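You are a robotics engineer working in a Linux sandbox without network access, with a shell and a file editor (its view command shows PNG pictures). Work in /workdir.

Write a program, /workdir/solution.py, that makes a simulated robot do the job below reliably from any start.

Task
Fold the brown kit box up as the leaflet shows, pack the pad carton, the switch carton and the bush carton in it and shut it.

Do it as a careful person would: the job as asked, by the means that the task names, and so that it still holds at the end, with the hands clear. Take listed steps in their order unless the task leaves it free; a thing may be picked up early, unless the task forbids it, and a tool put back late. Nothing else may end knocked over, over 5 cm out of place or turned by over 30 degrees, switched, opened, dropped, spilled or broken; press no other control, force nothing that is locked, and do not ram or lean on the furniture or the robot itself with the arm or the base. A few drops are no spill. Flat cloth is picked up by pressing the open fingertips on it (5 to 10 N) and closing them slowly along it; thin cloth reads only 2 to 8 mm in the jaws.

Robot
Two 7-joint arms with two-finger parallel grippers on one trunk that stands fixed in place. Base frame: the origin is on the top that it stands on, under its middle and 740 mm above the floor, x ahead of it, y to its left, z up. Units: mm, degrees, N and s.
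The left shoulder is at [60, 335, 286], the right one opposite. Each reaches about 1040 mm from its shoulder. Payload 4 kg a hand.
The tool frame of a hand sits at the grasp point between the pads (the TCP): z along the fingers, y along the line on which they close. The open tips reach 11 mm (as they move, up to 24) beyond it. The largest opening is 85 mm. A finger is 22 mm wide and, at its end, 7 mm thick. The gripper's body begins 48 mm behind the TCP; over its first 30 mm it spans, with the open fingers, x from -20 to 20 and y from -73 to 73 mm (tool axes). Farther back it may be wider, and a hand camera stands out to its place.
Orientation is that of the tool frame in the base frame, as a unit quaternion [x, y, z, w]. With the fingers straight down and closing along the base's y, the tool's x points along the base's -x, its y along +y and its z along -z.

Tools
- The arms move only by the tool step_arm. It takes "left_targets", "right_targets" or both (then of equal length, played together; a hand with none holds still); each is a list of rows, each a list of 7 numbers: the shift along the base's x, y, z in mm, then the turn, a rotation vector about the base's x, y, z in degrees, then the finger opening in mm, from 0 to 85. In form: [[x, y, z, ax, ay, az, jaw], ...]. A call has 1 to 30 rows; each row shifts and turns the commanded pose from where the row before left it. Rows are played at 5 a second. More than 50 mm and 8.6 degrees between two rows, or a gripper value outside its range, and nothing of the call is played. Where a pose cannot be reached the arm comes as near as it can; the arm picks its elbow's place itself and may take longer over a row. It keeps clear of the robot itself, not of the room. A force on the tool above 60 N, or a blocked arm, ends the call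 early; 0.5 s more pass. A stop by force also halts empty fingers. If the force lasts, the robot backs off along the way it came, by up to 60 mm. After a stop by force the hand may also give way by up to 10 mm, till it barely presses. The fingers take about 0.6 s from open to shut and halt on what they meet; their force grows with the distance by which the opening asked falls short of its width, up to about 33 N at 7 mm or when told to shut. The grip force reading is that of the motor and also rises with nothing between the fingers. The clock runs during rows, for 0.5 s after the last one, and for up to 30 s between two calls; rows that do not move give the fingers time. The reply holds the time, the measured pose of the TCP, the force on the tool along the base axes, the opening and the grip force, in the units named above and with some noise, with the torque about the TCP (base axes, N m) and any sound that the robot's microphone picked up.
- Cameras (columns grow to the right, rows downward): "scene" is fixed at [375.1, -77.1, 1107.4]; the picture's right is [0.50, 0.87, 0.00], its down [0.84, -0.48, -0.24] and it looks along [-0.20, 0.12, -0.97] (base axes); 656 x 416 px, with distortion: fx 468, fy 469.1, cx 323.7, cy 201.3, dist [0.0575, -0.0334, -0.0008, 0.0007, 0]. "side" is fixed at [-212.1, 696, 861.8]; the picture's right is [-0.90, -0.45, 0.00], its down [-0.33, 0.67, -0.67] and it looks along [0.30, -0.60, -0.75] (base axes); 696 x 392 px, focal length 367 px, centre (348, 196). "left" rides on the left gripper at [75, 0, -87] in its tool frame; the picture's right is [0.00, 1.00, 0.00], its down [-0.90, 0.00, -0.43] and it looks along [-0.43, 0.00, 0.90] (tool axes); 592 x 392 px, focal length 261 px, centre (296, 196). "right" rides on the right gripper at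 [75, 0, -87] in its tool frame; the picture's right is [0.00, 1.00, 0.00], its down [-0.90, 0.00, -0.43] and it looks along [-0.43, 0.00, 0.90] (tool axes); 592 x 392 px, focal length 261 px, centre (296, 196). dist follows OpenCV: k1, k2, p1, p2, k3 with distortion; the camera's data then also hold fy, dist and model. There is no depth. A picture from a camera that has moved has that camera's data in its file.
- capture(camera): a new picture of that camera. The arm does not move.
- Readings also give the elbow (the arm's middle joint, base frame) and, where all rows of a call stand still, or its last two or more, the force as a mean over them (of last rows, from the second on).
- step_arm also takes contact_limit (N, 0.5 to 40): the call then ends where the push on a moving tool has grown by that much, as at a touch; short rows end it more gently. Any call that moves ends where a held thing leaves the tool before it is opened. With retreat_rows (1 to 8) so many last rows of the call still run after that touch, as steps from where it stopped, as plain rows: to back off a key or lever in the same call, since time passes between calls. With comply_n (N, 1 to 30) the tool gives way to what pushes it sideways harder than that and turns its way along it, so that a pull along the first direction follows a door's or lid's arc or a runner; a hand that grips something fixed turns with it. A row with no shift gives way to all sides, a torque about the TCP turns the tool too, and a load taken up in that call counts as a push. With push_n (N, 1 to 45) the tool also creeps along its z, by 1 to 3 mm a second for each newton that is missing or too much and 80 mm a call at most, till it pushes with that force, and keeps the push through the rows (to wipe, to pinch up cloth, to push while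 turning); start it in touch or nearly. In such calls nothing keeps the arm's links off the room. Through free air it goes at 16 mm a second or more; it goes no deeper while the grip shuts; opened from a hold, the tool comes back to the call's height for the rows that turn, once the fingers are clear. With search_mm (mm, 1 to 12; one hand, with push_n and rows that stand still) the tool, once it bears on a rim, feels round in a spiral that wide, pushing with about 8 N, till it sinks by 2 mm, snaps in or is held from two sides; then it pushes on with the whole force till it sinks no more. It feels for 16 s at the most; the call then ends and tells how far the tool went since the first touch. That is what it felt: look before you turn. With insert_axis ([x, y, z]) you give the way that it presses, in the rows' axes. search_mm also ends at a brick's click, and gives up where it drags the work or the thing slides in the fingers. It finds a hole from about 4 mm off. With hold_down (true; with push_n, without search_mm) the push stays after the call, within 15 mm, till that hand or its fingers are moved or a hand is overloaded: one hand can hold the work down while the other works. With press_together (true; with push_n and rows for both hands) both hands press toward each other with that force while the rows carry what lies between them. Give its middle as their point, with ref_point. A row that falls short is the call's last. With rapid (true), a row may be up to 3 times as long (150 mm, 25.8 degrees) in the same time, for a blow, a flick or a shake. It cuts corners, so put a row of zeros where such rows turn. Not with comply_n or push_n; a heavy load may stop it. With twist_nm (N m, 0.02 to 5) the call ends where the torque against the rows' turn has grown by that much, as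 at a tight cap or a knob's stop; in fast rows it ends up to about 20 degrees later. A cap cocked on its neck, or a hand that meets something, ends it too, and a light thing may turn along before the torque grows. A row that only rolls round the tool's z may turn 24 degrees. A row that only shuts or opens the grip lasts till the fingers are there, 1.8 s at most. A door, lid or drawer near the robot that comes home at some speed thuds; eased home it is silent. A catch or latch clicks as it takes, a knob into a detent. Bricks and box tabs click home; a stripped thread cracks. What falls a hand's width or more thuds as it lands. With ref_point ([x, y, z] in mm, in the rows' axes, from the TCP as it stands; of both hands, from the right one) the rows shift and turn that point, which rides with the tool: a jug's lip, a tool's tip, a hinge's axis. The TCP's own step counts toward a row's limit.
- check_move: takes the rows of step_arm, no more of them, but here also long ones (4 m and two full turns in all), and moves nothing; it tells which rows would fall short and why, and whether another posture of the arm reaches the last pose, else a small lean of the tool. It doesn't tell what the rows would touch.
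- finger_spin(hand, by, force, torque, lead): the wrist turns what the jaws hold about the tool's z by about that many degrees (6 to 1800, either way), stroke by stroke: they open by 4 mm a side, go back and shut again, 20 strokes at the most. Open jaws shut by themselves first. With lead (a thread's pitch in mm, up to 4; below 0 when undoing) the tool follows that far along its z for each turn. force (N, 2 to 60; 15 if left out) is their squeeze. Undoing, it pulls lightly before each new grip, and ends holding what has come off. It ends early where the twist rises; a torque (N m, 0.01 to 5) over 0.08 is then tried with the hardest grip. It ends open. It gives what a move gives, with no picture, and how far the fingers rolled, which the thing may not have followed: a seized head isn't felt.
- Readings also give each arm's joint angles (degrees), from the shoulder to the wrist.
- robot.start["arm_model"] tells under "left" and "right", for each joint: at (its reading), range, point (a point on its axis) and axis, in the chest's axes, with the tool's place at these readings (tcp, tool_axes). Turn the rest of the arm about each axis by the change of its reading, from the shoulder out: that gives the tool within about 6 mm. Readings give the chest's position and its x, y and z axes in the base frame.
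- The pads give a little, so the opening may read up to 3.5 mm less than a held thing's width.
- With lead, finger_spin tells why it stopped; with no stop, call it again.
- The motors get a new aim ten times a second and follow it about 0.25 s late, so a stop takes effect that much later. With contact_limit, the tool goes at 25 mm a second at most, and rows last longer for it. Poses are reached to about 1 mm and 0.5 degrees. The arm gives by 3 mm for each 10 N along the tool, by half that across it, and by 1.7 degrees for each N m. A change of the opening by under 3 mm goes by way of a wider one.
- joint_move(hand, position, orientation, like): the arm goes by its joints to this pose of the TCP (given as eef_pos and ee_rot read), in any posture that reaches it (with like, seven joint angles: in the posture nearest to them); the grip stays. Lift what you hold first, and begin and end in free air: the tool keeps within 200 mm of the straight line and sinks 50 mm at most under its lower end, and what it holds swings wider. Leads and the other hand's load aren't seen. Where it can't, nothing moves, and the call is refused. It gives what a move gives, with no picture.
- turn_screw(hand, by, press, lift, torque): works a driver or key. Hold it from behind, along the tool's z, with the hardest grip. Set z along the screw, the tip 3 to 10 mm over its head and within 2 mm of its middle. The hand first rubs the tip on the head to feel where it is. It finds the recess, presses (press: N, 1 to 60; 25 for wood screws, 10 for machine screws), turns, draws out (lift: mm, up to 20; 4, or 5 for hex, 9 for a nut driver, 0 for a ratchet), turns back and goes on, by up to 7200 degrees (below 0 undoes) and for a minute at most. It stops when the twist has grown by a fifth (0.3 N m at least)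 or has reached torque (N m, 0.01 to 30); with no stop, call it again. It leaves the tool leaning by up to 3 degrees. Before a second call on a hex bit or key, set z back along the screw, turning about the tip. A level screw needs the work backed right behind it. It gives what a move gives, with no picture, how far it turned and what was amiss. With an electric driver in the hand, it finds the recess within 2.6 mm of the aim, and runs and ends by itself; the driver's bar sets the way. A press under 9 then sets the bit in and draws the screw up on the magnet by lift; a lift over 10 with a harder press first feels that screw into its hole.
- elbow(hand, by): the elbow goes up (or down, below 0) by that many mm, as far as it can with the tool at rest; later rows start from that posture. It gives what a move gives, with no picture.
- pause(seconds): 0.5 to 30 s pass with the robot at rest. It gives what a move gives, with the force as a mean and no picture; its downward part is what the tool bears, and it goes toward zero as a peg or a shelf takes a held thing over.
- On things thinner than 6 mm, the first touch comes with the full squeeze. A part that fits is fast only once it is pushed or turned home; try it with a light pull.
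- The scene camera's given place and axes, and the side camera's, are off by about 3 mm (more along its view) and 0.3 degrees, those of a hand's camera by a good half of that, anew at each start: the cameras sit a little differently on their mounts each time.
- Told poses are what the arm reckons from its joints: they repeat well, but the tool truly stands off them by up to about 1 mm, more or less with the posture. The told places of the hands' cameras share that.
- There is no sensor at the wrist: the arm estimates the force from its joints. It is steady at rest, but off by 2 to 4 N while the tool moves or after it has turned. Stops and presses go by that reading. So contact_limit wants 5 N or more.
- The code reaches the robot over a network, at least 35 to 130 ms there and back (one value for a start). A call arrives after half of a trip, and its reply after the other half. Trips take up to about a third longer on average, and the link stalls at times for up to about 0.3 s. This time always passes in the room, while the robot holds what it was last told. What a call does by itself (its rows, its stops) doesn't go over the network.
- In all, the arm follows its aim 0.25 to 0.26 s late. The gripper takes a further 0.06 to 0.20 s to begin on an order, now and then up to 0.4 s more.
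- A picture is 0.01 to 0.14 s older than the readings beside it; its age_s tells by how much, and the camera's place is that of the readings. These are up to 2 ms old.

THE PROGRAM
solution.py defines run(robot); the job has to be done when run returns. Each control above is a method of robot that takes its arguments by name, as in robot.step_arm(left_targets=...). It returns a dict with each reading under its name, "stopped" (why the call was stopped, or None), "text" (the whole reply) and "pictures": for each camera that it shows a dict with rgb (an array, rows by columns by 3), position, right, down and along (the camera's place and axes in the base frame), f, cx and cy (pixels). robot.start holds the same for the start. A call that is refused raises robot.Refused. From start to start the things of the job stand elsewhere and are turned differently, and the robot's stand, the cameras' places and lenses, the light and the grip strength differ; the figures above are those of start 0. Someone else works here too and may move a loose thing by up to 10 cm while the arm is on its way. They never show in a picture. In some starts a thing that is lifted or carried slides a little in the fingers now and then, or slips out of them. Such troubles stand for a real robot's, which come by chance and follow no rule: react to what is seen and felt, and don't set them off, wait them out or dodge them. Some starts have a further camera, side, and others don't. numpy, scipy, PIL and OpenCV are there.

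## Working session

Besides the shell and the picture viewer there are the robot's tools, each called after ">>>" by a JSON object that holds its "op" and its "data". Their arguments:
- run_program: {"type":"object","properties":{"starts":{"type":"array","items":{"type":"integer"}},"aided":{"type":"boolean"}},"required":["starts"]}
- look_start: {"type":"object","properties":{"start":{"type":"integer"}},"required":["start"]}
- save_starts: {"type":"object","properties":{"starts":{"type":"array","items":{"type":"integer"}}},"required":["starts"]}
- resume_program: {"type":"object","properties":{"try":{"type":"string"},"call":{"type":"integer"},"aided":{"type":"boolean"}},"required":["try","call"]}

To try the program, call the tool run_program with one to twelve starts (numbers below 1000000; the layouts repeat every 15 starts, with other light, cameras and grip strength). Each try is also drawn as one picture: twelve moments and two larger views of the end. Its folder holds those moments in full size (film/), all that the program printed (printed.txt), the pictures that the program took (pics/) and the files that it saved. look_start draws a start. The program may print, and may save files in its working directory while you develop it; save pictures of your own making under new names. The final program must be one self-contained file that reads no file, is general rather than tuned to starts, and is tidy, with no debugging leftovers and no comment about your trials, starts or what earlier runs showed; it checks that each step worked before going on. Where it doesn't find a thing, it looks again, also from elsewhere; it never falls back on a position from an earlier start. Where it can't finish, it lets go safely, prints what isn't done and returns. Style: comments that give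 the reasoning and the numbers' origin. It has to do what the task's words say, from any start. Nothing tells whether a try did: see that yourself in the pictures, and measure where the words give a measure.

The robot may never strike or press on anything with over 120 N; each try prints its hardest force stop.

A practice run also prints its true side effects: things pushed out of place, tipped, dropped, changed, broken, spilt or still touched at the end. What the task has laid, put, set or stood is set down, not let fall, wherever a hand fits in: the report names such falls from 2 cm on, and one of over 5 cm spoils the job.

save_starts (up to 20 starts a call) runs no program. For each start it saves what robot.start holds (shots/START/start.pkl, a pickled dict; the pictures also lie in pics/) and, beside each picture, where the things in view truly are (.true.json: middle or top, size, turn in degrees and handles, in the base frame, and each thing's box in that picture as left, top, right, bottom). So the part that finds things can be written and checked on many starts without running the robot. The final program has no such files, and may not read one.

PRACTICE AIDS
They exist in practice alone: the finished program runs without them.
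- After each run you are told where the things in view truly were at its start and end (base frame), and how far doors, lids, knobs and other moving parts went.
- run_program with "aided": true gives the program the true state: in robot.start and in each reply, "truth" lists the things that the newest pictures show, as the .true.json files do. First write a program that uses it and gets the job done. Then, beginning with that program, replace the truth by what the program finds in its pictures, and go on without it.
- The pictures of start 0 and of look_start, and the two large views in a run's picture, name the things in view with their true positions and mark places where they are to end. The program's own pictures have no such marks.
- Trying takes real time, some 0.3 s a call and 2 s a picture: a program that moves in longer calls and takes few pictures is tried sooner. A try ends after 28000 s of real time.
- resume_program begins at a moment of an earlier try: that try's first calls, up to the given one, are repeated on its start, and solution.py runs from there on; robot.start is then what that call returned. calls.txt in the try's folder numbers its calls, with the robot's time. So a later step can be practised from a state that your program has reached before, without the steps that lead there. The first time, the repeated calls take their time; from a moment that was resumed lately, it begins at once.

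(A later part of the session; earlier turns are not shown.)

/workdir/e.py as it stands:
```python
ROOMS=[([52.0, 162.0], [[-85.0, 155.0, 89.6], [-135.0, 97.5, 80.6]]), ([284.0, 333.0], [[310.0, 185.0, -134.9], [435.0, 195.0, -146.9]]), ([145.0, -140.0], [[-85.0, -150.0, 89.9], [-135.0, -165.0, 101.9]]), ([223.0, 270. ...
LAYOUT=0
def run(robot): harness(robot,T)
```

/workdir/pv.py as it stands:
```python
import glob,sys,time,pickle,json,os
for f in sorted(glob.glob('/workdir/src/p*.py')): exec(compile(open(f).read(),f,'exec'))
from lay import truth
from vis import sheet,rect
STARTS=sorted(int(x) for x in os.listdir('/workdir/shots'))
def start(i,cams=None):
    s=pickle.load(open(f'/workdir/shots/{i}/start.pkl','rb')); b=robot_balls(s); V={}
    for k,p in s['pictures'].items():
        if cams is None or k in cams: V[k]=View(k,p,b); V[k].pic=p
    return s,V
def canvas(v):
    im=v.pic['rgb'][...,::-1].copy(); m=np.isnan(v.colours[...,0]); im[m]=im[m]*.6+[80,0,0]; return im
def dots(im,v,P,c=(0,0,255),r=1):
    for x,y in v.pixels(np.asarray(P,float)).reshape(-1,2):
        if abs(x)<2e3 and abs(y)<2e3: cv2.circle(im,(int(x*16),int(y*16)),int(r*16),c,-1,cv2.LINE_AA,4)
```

```bash
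cd /workdir && wc -l src/*.py prim.py e.py mock.py && cat build py lg mm cp
```

```text
   156 src/p1_geometry.py
   378 src/p2_arm.py
    91 src/p3_box.py
   250 src/p4_jobs.py
   225 src/p4b_plan.py
   367 src/p5_sight.py
    96 src/p5b_eyes.py
   474 src/p6_work.py
   100 prim.py
     3 e.py
    55 mock.py
  2195 total
#!/bin/bash
cd /workdir; cat src/p*.py "$@" > solution.py
#!/bin/bash
cd /workdir; OMP_NUM_THREADS=1 PYTHONPATH=$PYTHONPATH:/workdir exec python3 "$@"
#!/bin/bash
for d in $(ls -d /workdir/runs/* | tail -${1:-1} | head -${2:-99}); do echo "== ${d##*/}"; sed 's/, /,/g' $d/log.txt; echo; done
#!/bin/bash
# mock runs on two cores
cd /workdir; export OMP_NUM_THREADS=1
printf '%s\n' "$@" | xargs -P2 -I{} sh -c 'timeout 900 python3 mock.py {} > tmp/m_{}.txt 2>&1'
for i in "$@"; do cat tmp/m_$i.txt; done
#!/usr/bin/env python3
# cp cols scale run:call[,call..] ... -> tmp/a.jpg (the first capture at or after each call)
import sys,glob,os
from vis import *
ims=[];k=float(sys.argv[2])
for a in sys.argv[3:]:
    run,ns=a.split(':'); d=glob.glob('/workdir/runs/'+run)[0]
    fs=sorted([f for f in glob.glob(d+'/pics/*.png')],key=lambda f:int(os.path.basename(f).split('_')[0]))
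    cs=[int(l.split()[0]) for l in open(d+'/calls.txt') if 'capture' in l and l[0].isdigit()]
    m=dict(zip(cs[::-1],fs[::-1]))
    for n in map(int,ns.split(',')):
        n=min(c for c in m if c>=n); f=m[n]; im=cv2.resize(cv2.imread(f),None,fx=k,fy=k,interpolation=cv2.INTER_CUBIC if k>1 else cv2.INTER_AREA)
        cv2.putText(im,'%d %s'%(n,f.split('_')[-1][:-4]),(3,14),0,.5,(255,0,255),1); ims.append(im)
sheet(ims,int(sys.argv[1]),'/workdir/tmp/a.jpg')
```

```bash
cd /workdir && cat src/p1_geometry.py src/p2_arm.py
```

```text
import itertools
import re
from collections import namedtuple

import cv2
import numpy as np
from scipy import ndimage, optimize
from scipy.sparse.csgraph import dijkstra
from scipy.spatial import cKDTree
from scipy.spatial.distance import cdist
from scipy.spatial.transform import Rotation

# ---------------------------------------------------------------- geometry

X, Y, Z = np.eye(3)
HANDS = ("left", "right")
OTHER = {"left": "right", "right": "left"}
Pose = namedtuple("Pose", "p R jaw")  # a hand: TCP, tool axes as columns, opening


class Trouble(Exception):
    """A step could not be done."""


class Unreachable(Trouble):
    """The arms can't do a thing where it lies."""


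def _turn(degrees, i, j):
    a = np.radians(degrees)
    m = np.zeros(np.shape(a) + (3, 3))
    m[..., 3 - i - j, 3 - i - j] = 1
    m[..., i, i] = m[..., j, j] = np.cos(a)
    m[..., j, i] = np.sin(a)
    m[..., i, j] = -m[..., j, i]
    return m


def rx(degrees):
    return _turn(degrees, 1, 2)


def ry(degrees):
    return _turn(degrees, 2, 0)


def rz(degrees):
    return _turn(degrees, 0, 1)


def about(axis, degrees):
    return Rotation.from_rotvec(np.asarray(axis, float) * degrees, degrees=True).as_matrix()


def sin(degrees):
    return np.sin(np.radians(degrees))


def cos(degrees):
    return np.cos(np.radians(degrees))


def atan2(y, x):
    return np.degrees(np.arctan2(y, x))


def acos(x):
    return np.degrees(np.arccos(np.clip(x, -1, 1)))


def wrap(degrees):
    return (degrees + 180) % 360 - 180


def norm(v):
    return np.sqrt(np.einsum("...i,...i->...", v, v))


def unit(v):
    v = np.asarray(v, float)
    return v / np.maximum(norm(v), 1e-9)[..., None]


def turn_between(r0, r1):
    return Rotation.from_matrix(r1 @ r0.T).as_rotvec(degrees=True)


class Place(namedtuple("Place", "x y yaw")):
    """Where a thing lies on the bench."""

    def to_base(self, points):
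        return np.asarray(points, float) @ rz(self.yaw).T + [self.x, self.y, 0]

    def from_base(self, points):
        return (np.asarray(points, float) - [self.x, self.y, 0]) @ rz(self.yaw)

    def pose(self, pose):
        return Pose(self.to_base(pose.p), rz(self.yaw) @ pose.R, pose.jaw)


def lay(points, places):
    """A thing's points with it lying at each of an array of places."""
    return points @ np.swapaxes(rz(places[:, 2]), 1, 2) + (places * [1, 1, 0])[:, None]


def ramp(value, low, high):
    return np.clip((value - low) / (high - low), 0, 1)


def oblong(length, width, z=0.0, x=0.0):
    return np.array([[-1, -1, 0], [1, -1, 0], [1, 1, 0], [-1, 1, 0]]) * [length / 2, width / 2, 0] + [x, 0, z]


def grid(xs, ys, yaws):
    return np.stack(np.meshgrid(xs, ys, yaws), -1).reshape(-1, 3).astype(float)


def between(a, b, mm, degrees, jaw=85.0):
    """The poses after a up to b, in steps no longer than those given."""
    turn = turn_between(a.R, b.R)
    n = int(max(norm(b.p - a.p) / mm, norm(turn) / degrees, abs(b.jaw - a.jaw) / jaw)) + 1
    return [Pose(a.p + (b.p - a.p) * t, about(turn, t) @ a.R, a.jaw + (b.jaw - a.jaw) * t)
            for t in np.arange(1, n + 1) / n]


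def filled(path, mm=25.0, degrees=8.0):
    return path[:1] + [p for a, b in zip(path, path[1:]) for p in between(a, b, mm, degrees)]


def stacked(paths):
    """Paths of equal length as one Pose of arrays (step, path, ...)."""
    return Pose(*(np.array([[pose[k] for pose in step] for step in zip(*paths)]) for k in range(3)))


def shifted(pose, by):
    return Pose(pose.p + by, pose.R, pose.jaw)


def reach(jaw):
    """How far the fingertips stand beyond the TCP: they swing on links of 57.5 mm,
    from 11 mm when open to 24 mm when shut."""
    return np.sqrt(57.5 ** 2 - (jaw / 2 - 5.5) ** 2) - 33.0


def tip_at(point, axes, jaw, y=0.0, x=0.0):
    """The pose that puts the spot (x, y) of the fingertips' plane at a point."""
    return Pose(np.asarray(point, float) - axes @ [x, y, reach(jaw)], axes, float(jaw))


def facing(z, x):
    """Tool axes with the fingers along z and the camera towards x."""
    z = unit(z)
    x = unit(x - z * np.dot(x, z))
    return np.column_stack([x, np.cross(z, x), z])


# ---------------------------------------------------------------- the arms

# From robot.start["arm_model"] turned back to zero. The right arm is the left one's
# mirror image and has the same readings.
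SHOULDER = np.array([60.0, 330.0, 285.7])
UPPER = np.array([0.0, 11.75, 420.76])
FORE = np.array([0.0, -12.9, 314.36])
WRIST_TO_TCP = 309.5
LOW = np.array([-175.0, -126, -175, 12, -175, -117, -175])  # the elbow is kept from going straight
HIGH = np.array([175.0, 126, 175, 145, 175, 117, 175])
MIRROR = {"left": np.ones(3), "right": np.array([1.0, -1.0, 1.0])}

# Balls (x, y, z, radius; tool frame) that cover the hand, as measured in pictures:
# palm, body, wrist, the block behind, the camera and the wide housing over the camera.
HAND_BALLS = np.array([
    [0, 0, -68, 27], [0, 0, -108, 43], [0, 0, -150, 43], [0, 0, -200, 43], [0, 0, -255, 48],
    [-42, 0, -93, 25], [80, 0, -98, 24], [58, 26, -150, 28], [58, -26, -150, 28]], float)
ARM_RADII = np.array([52.0, 52, 52, 54, 62, 50, 48, 46, 56])
RADII = np.r_[ARM_RADII, HAND_BALLS[:, 3], [13, 13, 21, 21, 20, 20]]
TIPS = slice(18, 20)
Options = namedtuple("Options", "path q merit")

# The robot's fixed parts as rods (end, end, radius), as measured in pictures: the two
# arms' columns, and the camera post's foot, plate, pole and head.
STAND = [((60, 330, 0), (60, 330, 290), 54), ((60, -330, 0), (60, -330, 290), 54),
         ((0, 0, 0), (0, 0, 35), 50), ((-110, 16, 88), (50, 16, 88), 21),
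         ((-110, -16, 88), (50, -16, 88), 21), ((-10, 0, 100), (-205, 0, 950), 24),
         ((-190, -60, 1000), (-190, 60, 1000), 70)]


def forward(hand, q):
    """Elbow, wrist, TCP and tool axes at joint angles q (any number of postures)."""
    q, m = np.asarray(q, float), MIRROR[hand]
    a = rz(-q[..., 0]) @ ry(q[..., 1])
    b = a @ rz(q[..., 2]) @ ry(q[..., 3])
    tool = b @ rz(q[..., 4]) @ ry(q[..., 5]) @ rz(q[..., 6] + 180)
    elbow = SHOULDER + a @ UPPER
    wrist = elbow + b @ FORE
    return elbow * m, wrist * m, (wrist + WRIST_TO_TCP * tool[..., 2]) * m, tool * m * m[:, None]


def postures(hand, p, axes, swivels):
    """Joint angles (..., posture, joint) for any number of poses, with the elbow swung out of
    the upright by each of some angles and the wrist bent either way. A pose out of reach gets
    an elbow that is past its range."""
    m, swivel = MIRROR[hand], np.asarray(swivels, float)[:, None]
    tool = (axes * m * m[:, None])[..., None, :, :]
    aim = wrist = p[..., None, :] * m - WRIST_TO_TCP * tool[..., 2] - SHOULDER
    for _ in range(3):  # the links' small sideways offsets are taken up by iterating
        line, d = unit(aim), np.clip(norm(aim), 110, 735)[..., None]
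        side = unit(np.cross(Z, line))
        along = (UPPER[2] ** 2 - FORE[2] ** 2 + d * d) / (2 * d)
        elbow = along * line + np.sqrt(UPPER[2] ** 2 - along ** 2) * (
            cos(swivel) * np.cross(line, side) + sin(swivel) * side)
        q1, q2 = -atan2(elbow[..., 1], elbow[..., 0]), acos(elbow[..., 2] / UPPER[2])
        a = rz(-q1) @ ry(q2)
        fore = np.einsum("...ji,...j->...i", a, line * d - elbow)
        q3, q4 = atan2(fore[..., 1], fore[..., 0]), acos(fore[..., 2] / FORE[2])
        b = a @ rz(q3) @ ry(q4)
        aim = wrist - UPPER[1] * a[..., 1] - FORE[1] * b[..., 1]
    c = np.swapaxes(b, -1, -2) @ tool * [-1, -1, 1]
    return np.concatenate([np.stack(
        [q1, q2, q3, q4, atan2(way * c[..., 1, 2], way * c[..., 0, 2]), way * acos(c[..., 2, 2]),
         atan2(way * c[..., 2, 1], -way * c[..., 2, 0])], -1) for way in (1, -1)], -2)


def compliance(hand, q):
    """How far the TCP gives (mm) for each newton: the 0.3 mm of the robot's description, and
    more at full stretch, where the four large joints yield (1100 N m a radian, as measured)."""
    levers = (forward(hand, q + 0.01 * np.eye(7)[:4])[2] - forward(hand, q)[2]) / np.radians(0.01)
    return 0.3 * np.eye(3) + levers.T @ levers / 1100e3


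def joint_room(q):
    """Degrees left to the nearest end of a joint's range. The folded elbow's count double:
    that limit is one of distance alone."""
    return np.minimum(q - LOW, (HIGH - q) * [1, 1, 1, 2, 1, 1, 1]).min(-1)


def swing(q0, q1):
    """How far apart two postures are; a roll of the hand counts for little."""
    return np.abs((q1 - q0) * [1, 1, 1, 1, 1, 1, 0.4]).max(-1)


def follow(hand, q, path):
    """The joint angles (pose, posture, joint) that step_arm takes along a path from each of
    the postures q: it moves the joints as little as it can. Also each posture's worst miss."""
    m, q = MIRROR[hand], np.array(q, float)
    trace, miss = [], np.zeros(len(q))
    for pose in path:
        tool = pose.R * m * m[:, None]
        aim = pose.p * m - WRIST_TO_TCP * tool[:, 2]
        for _ in range(3):
            frames = [rz(-q[:, 0])]
            for k, turn in enumerate((ry, rz, ry, rz, ry, rz), 1):
                frames.append(frames[-1] @ turn(q[:, k]))
            axes = np.stack([f[..., 1 if k % 2 else 2] for k, f in enumerate(frames)], 1)
            axes[:, 0] *= -1
            fore = frames[3] @ FORE
            arm = frames[1] @ UPPER + fore
            levers = np.stack([arm, arm, fore, fore, 0 * arm, 0 * arm, 0 * arm], 1)
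            jacobian = np.concatenate([np.cross(axes, levers) / 300, axes], 2)
            d = tool @ np.swapaxes(frames[6] * [-1, -1, 1], 1, 2)
            twist = np.stack([d[:, 2, 1] - d[:, 1, 2], d[:, 0, 2] - d[:, 2, 0],
                              d[:, 1, 0] - d[:, 0, 1]], 1) / 2
            error = np.concatenate([(aim - SHOULDER - arm) / 300, twist], 1)
            square = np.swapaxes(jacobian, 1, 2) @ jacobian + 1e-3 * np.eye(6)
            q = q + np.degrees((jacobian @ np.linalg.solve(square, error[..., None]))[..., 0])
        miss = np.maximum(miss, 300 * norm(error))
        trace.append(q)
    return np.array(trace), miss


def hand_balls(p, axes, jaw):
    """The middles of the balls that cover a hand; the last six are tips and knuckles."""
    jaw = np.asarray(jaw, float)
    fingers = [np.stack([0 * jaw, way * y, z], -1)
               for y, z in ((jaw / 2 + 4, reach(jaw) - 14), (jaw / 2 + 16, reach(jaw) - 48),
                            (46 + jaw / 6, -62 - jaw / 5)) for way in (1, -1)]
    fixed = np.broadcast_to(HAND_BALLS[:, :3], jaw.shape + (len(HAND_BALLS), 3))
    local = np.concatenate([fixed, np.stack(fingers, -2)], -2)
    return local @ np.swapaxes(axes, -1, -2) + p[..., None, :]


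def arm_balls(hand, q, jaw):
    """The middles of the balls (RADII) that cover an arm and its hand."""
    elbow, wrist, p, axes = forward(hand, q)
    shoulder = SHOULDER * MIRROR[hand]
    links = [shoulder + (elbow - shoulder) * t for t in (0.2, 0.4, 0.6, 0.8, 1.0)]
    links += [elbow + (wrist - elbow) * t for t in (0.25, 0.5, 0.75, 1.0)]
    return np.concatenate([np.stack(links, -2), hand_balls(p, axes, jaw)], -2)


def to_rod(points, a, b):
    d, w = np.subtract(b, a, dtype=float), points - a
    t = np.clip(np.einsum("...i,...i->...", w, d) / norm(d) ** 2, 0, 1)
    return norm(w - t[..., None] * d)


def to_balls(points, middles, radii):
    """Each point's distance from the nearest of some balls."""
    return (cdist(points.reshape(-1, 3), middles) - radii).min(-1).reshape(points.shape[:-1])


def hand_gap(pose, dots):
    """The least gap between some dots and a hand without its fingers' last 38 mm. The fingers'
    links form a wedge, 39 mm thick, that widens by 32 mm a side at once and then up to 62."""
    local = (dots - pose.p) @ pose.R
    x, y, z = np.abs(local[:, 0]), np.abs(local[:, 1]) - pose.jaw / 2, local[:, 2] - reach(pose.jaw)
    wedge = np.max([x - 19.5, z + 38, 0.47 * (y - 15) + 0.88 * (z + 38), 0.78 * (y - 32) + 0.62 * (z + 47),
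                    y - 62 + pose.jaw / 3, -z - 120], 0)
    return min(wedge.min(), to_balls(local, HAND_BALLS[:, :3], HAND_BALLS[:, 3]).min())


BENCH = (1200.0, 750.0)


def block(place, faces):
    """A convex block as rows of outward normal and offset, from a normal and a point a face."""
    return np.array([[*n, n @ place.to_base(point)]
                     for normal, point in faces for n in [rz(place.yaw) @ unit(normal)]])


class Room:
    """What the arms keep clear of: the bench, the wall along its back, the leaflet's wedge of
    420 by 193 by 265 mm, and the robot's own stand."""

    def __init__(self, bench, leaflet):
        self.bench = bench
        self.barred = {hand: [] for hand in HANDS}  # postures to which no way was found
        self.blocks = [block(bench, [(-Y, BENCH[1] / 2 * Y)]), block(leaflet, [
            (X, 212 * X), (-X, -212 * X), (Z, 268 * Z), (rx(62) @ Z, -3 * Y), (rx(8) @ Y, 196 * Y)])]

    def inside(self, points):
        """How far points lie inside the bench's edge."""
        return (np.array(BENCH) / 2 - np.abs(self.bench.from_base(points)[..., :2])).min(-1)

    def places(self, step, yaws):
        places = grid(*(np.arange(-size / 2, size / 2, step) for size in BENCH), yaws)
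        return self.bench.to_base(places) + self.bench.yaw * Z

    def gaps(self, points, stand=True):
        gap = np.where(stand, np.min([to_rod(points, a, b) - r for a, b, r in STAND], 0), np.inf)
        for faces in self.blocks:
            gap = np.minimum(gap, (points @ faces[:, :3].T - faces[:, 3]).max(-1))
        return gap

    def clearance(self, hand, q, jaw, others=(), floor=None):
        """The least gap between an arm and the room, itself and other sets of balls. Without
        a floor to stay over, the fingers may touch the bench and the hand come close to it."""
        balls = arm_balls(hand, q, jaw)
        gap = self.gaps(balls)
        gap[..., :2] = 500  # the upper arm grows out of its column
        upper = to_rod(balls[..., 9:, :], SHOULDER * MIRROR[hand], balls[..., 4:5, :]) - 50
        gap[..., 9:] = np.minimum(gap[..., 9:], upper)
        if floor is None:
            height = balls[..., 2] + 20
            height[..., TIPS] = 500
        else:
            height = balls[..., 2] - floor
        gap = np.minimum(gap, height)
        for middles, radii in others:
            gap = np.minimum(gap, to_balls(balls, middles, radii))
        return (gap - RADII).min(-1)

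    def merit(self, hand, q, jaw, others=()):
        """How good a run of postures (step, ..., joint) is: below 0 it can't be played, at 1
        there is ample room both in the joints and round the arm."""
        leap = np.abs(np.diff(q, axis=0, prepend=q[:1])).max((0, -1))
        room = np.minimum(joint_room(q), np.abs(q[..., 5]))  # a straight wrist makes the elbow swing
        merit = np.minimum((room.min(0) - 3) / 17, np.minimum((100 - leap) / 40, 1))
        fit = merit > 0
        if fit.any():
            jaw = np.broadcast_to(jaw, q.shape[:-1])
            gap = self.clearance(hand, q[:, fit], jaw[:, fit], others).min(0)
            merit[fit] = np.minimum(merit[fit], (gap - 6) / 34)
        return merit

    def options(self, hand, paths, others=(), swivels=(-35, 0, 35)):
        """The ways in which an arm could play any of some paths (a Pose of arrays: step, path),
        reckoned with the elbow's swing held fixed: each one's path, postures and merit."""
        span = norm(paths.p - WRIST_TO_TCP * paths.R[..., 2] - SHOULDER * MIRROR[hand])
        near = np.nonzero((span.min(0) > 240) & (span.max(0) < 730))[0]
        q = postures(hand, paths.p[:, near], paths.R[:, near], swivels)
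        merit = self.merit(hand, q, paths.jaw[:, near, None], others)
        for barred in self.barred[hand]:
            merit[np.abs(q[0] - barred)[..., :6].max(-1) < 40] = 0
        path, posture = np.nonzero(merit > 0)
        return Options(near[path], q[:, path, posture], merit[path, posture])

    def rehearse(self, hand, q, path, others=()):
        """The postures that an arm will really go through along a path, and their merit."""
        path = filled(path)
        trace, miss = follow(hand, [q], path)
        merit = self.merit(hand, trace, np.array([[pose.jaw] for pose in path]), others)
        leap = np.abs(np.diff(trace, axis=0, prepend=trace[:1])).max()
        return trace[:, 0], min(merit[0], 2 - miss[0], (40 - leap) / 20)

    def way(self, hand, q0, q1, jaw, others, floor, shunned):
        """Postures that lead from q0 to q1 by straight lines in the joints: two random trees
        are grown till they meet, and the result is cut short. None if there is no way."""
        ends = np.array([q0, q1])
        end_gaps = self.clearance(hand, ends, jaw, others, floor)
        shunned = [(q, min(25, np.abs(ends - q)[:, :4].max(1).min() - 1)) for q in shunned]

        def free(a, b):
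            line = np.linspace(a, b, int(np.abs(b - a).max() / 2.5) + 2)
            # 35 mm are asked for, less close to an end that has less itself.
            near_end = end_gaps - 2 + 0.6 * np.abs(line[:, None] - ends).max(-1)
            wanted = np.minimum(35, near_end.min(1))
            return (all(np.abs(line - q)[:, :4].max(1).min() > radius for q, radius in shunned)
                    and (self.clearance(hand, line, jaw, others, floor) >= wanted).all())

        def branch(tree, k):
            return [] if k is None else branch(tree, tree[k][1]) + [tree[k][0]]

        def nearest(tree, q):
            return int(norm((np.array([node for node, _ in tree]) - q) * weight).argmin())

        if free(q0, q1):
            return [q0, q1]
        weight = np.array([1, 1.5, 1, 1.2, 0.6, 0.8, 0.3])
        chance = np.random.default_rng(len(shunned))
        trees = [[(q0, None)], [(q1, None)]]
        for n in range(3000):
            grown, other = trees[n % 2], trees[1 - n % 2]
            aim = q0 + (q1 - q0) * chance.random(7) + chance.normal(0, 15 + n / 60, 7)
            aim[[1, 3]] *= chance.uniform(0.3, 1.0, 2)  # the free space is overhead
            aim = np.clip(aim, LOW + 8, HIGH - 8)
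            k = nearest(grown, aim)
            step = aim - grown[k][0]
            new = grown[k][0] + step * min(1, chance.uniform(15, 70) / np.abs(step).max())
            if not free(grown[k][0], new):
                continue
            grown.append((new, k))
            k = nearest(other, new)
            if free(new, other[k][0]):
                found = branch(grown, len(grown) - 1) + branch(other, k)[::-1]
                found = found[::-1] if n % 2 else found
                short, k = [q0], 0
                while k < len(found) - 1:
                    k = next(j for j in range(len(found) - 1, k, -1)
                             if j == k + 1 or free(found[k], found[j]))
                    short.append(found[k])
                return short
        return None


class Arms:
    """Moves the robot, and keeps track of the poses that it has been told."""

    def __init__(self, robot):
        self.robot, self.room, self.clicks = robot, None, 0
        self.reply = robot.pause(seconds=0.5)
        self.told = {hand: self.measured(hand) for hand in HANDS}

    def measured(self, hand):
        return Pose(np.array(self.reply[hand + "_eef_pos"]),
                    Rotation.from_quat(self.reply[hand + "_ee_rot"]).as_matrix(),
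                    float(np.clip(self.reply[hand + "_width"], 0, 85)))

    def joints(self, hand):
        return np.array(self.reply[hand + "_joint angles"])

    def force(self, hand):
        return np.array(self.reply[hand + "_wrist_force"])

    def balls(self, hand):
        return arm_balls(hand, self.joints(hand), self.told[hand].jaw), RADII

    def wait(self, seconds):
        self.reply = self.robot.pause(seconds=seconds)

    def resync(self, hand):
        self.told[hand] = self.measured(hand)._replace(jaw=self.told[hand].jaw)

    def play(self, hand, path, mm=10.0, degrees=5.0, jaw=12.0, rest=0, laden=False, **options):
        """Take a hand through some poses, by at most so much a row. True if it got to the
        end, False if it was stopped or a pose was out of its reach."""
        poses = [p for a, b in zip([self.told[hand]] + path, path)
                 for p in between(a, b, mm, degrees, jaw)] + [path[-1]] * rest
        while poses:
            poses = between(self.told[hand], poses[0], 45, 8) + poses[1:]
            batch, poses = poses[:30], poses[30:]
            rows = [[*(b.p - a.p).tolist(), *turn_between(a.R, b.R).tolist(),
                     float(np.clip(b.jaw, 0, 85))] for a, b in zip([self.told[hand]] + batch, batch)]
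            self.reply = self.robot.step_arm(**{hand + "_targets": rows}, **options)
            self.told[hand], text = batch[-1], self.reply["text"]
            self.clicks += sum(heard.count("click") for heard in re.findall("heard:.*", text))
            if self.reply["stopped"] or "out of reach" in text:
                row = re.search(r"stopped in row (\d+)", text)
                done = min(int(row.group(1)), len(batch)) if row else len(batch)
                self.told[hand] = batch[done - 1]
                self.resync(hand)
                if laden or "left the tool" not in text:
                    return False
                poses = batch[done - 1:] + poses  # card that was only pressed on is reported too
        return True

    def travel(self, hand, pose, q, things, floor=25.0):
        """Go through free air to a pose in the posture q, clear of some sets of balls."""
        others = [self.balls(OTHER[hand])] + list(things)
        if self.told[hand].jaw > pose.jaw + 20:
            self.play(hand, [self.told[hand]._replace(jaw=pose.jaw)], jaw=30)
        jaw = self.told[hand].jaw
        shunned = []
        for _ in range(4):
            way = self.room.way(hand, self.joints(hand), q, jaw, others, floor, shunned)
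            if way is None:
                break
            # joint_move picks its own way; over short hops that is the straight one.
            hops = [hop for a, b in zip(way, way[1:]) if swing(a, b) > 1
                    for hop in np.linspace(a, b, int(swing(a, b) / 45) + 2)[1:]]
            shunned.append(next((hop for hop in hops if not self.hop(hand, hop)), None))
            if shunned[-1] is None:
                if norm(self.told[hand].p - pose.p) > 0.5 or abs(jaw - pose.jaw) > 0.5:
                    self.play(hand, [pose], jaw=30)
                return
        self.room.barred[hand].append(q)
        raise Trouble("the %s arm finds no free way" % hand)

    def hop(self, hand, q):
        """True if the arm got to a posture."""
        _, _, p, axes = forward(hand, q)
        try:
            self.reply = self.robot.joint_move(
                hand=hand, position=p.tolist(), like=q.tolist(),
                orientation=Rotation.from_matrix(axes).as_quat().tolist())
        except self.robot.Refused:
            self.note("refused", hand, q)  # dev
            now = self.joints(hand)
            return swing(now, q) > 24 and self.hop(hand, (now + q) / 2) and self.hop(hand, q)
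        self.note("hop", hand, q)  # dev
        self.told[hand] = Pose(p, axes, self.told[hand].jaw)
        if self.reply["stopped"]:
            self.resync(hand)
            raise Trouble("the %s arm was stopped on its way" % hand)
        return swing(self.joints(hand), q) < 30
```

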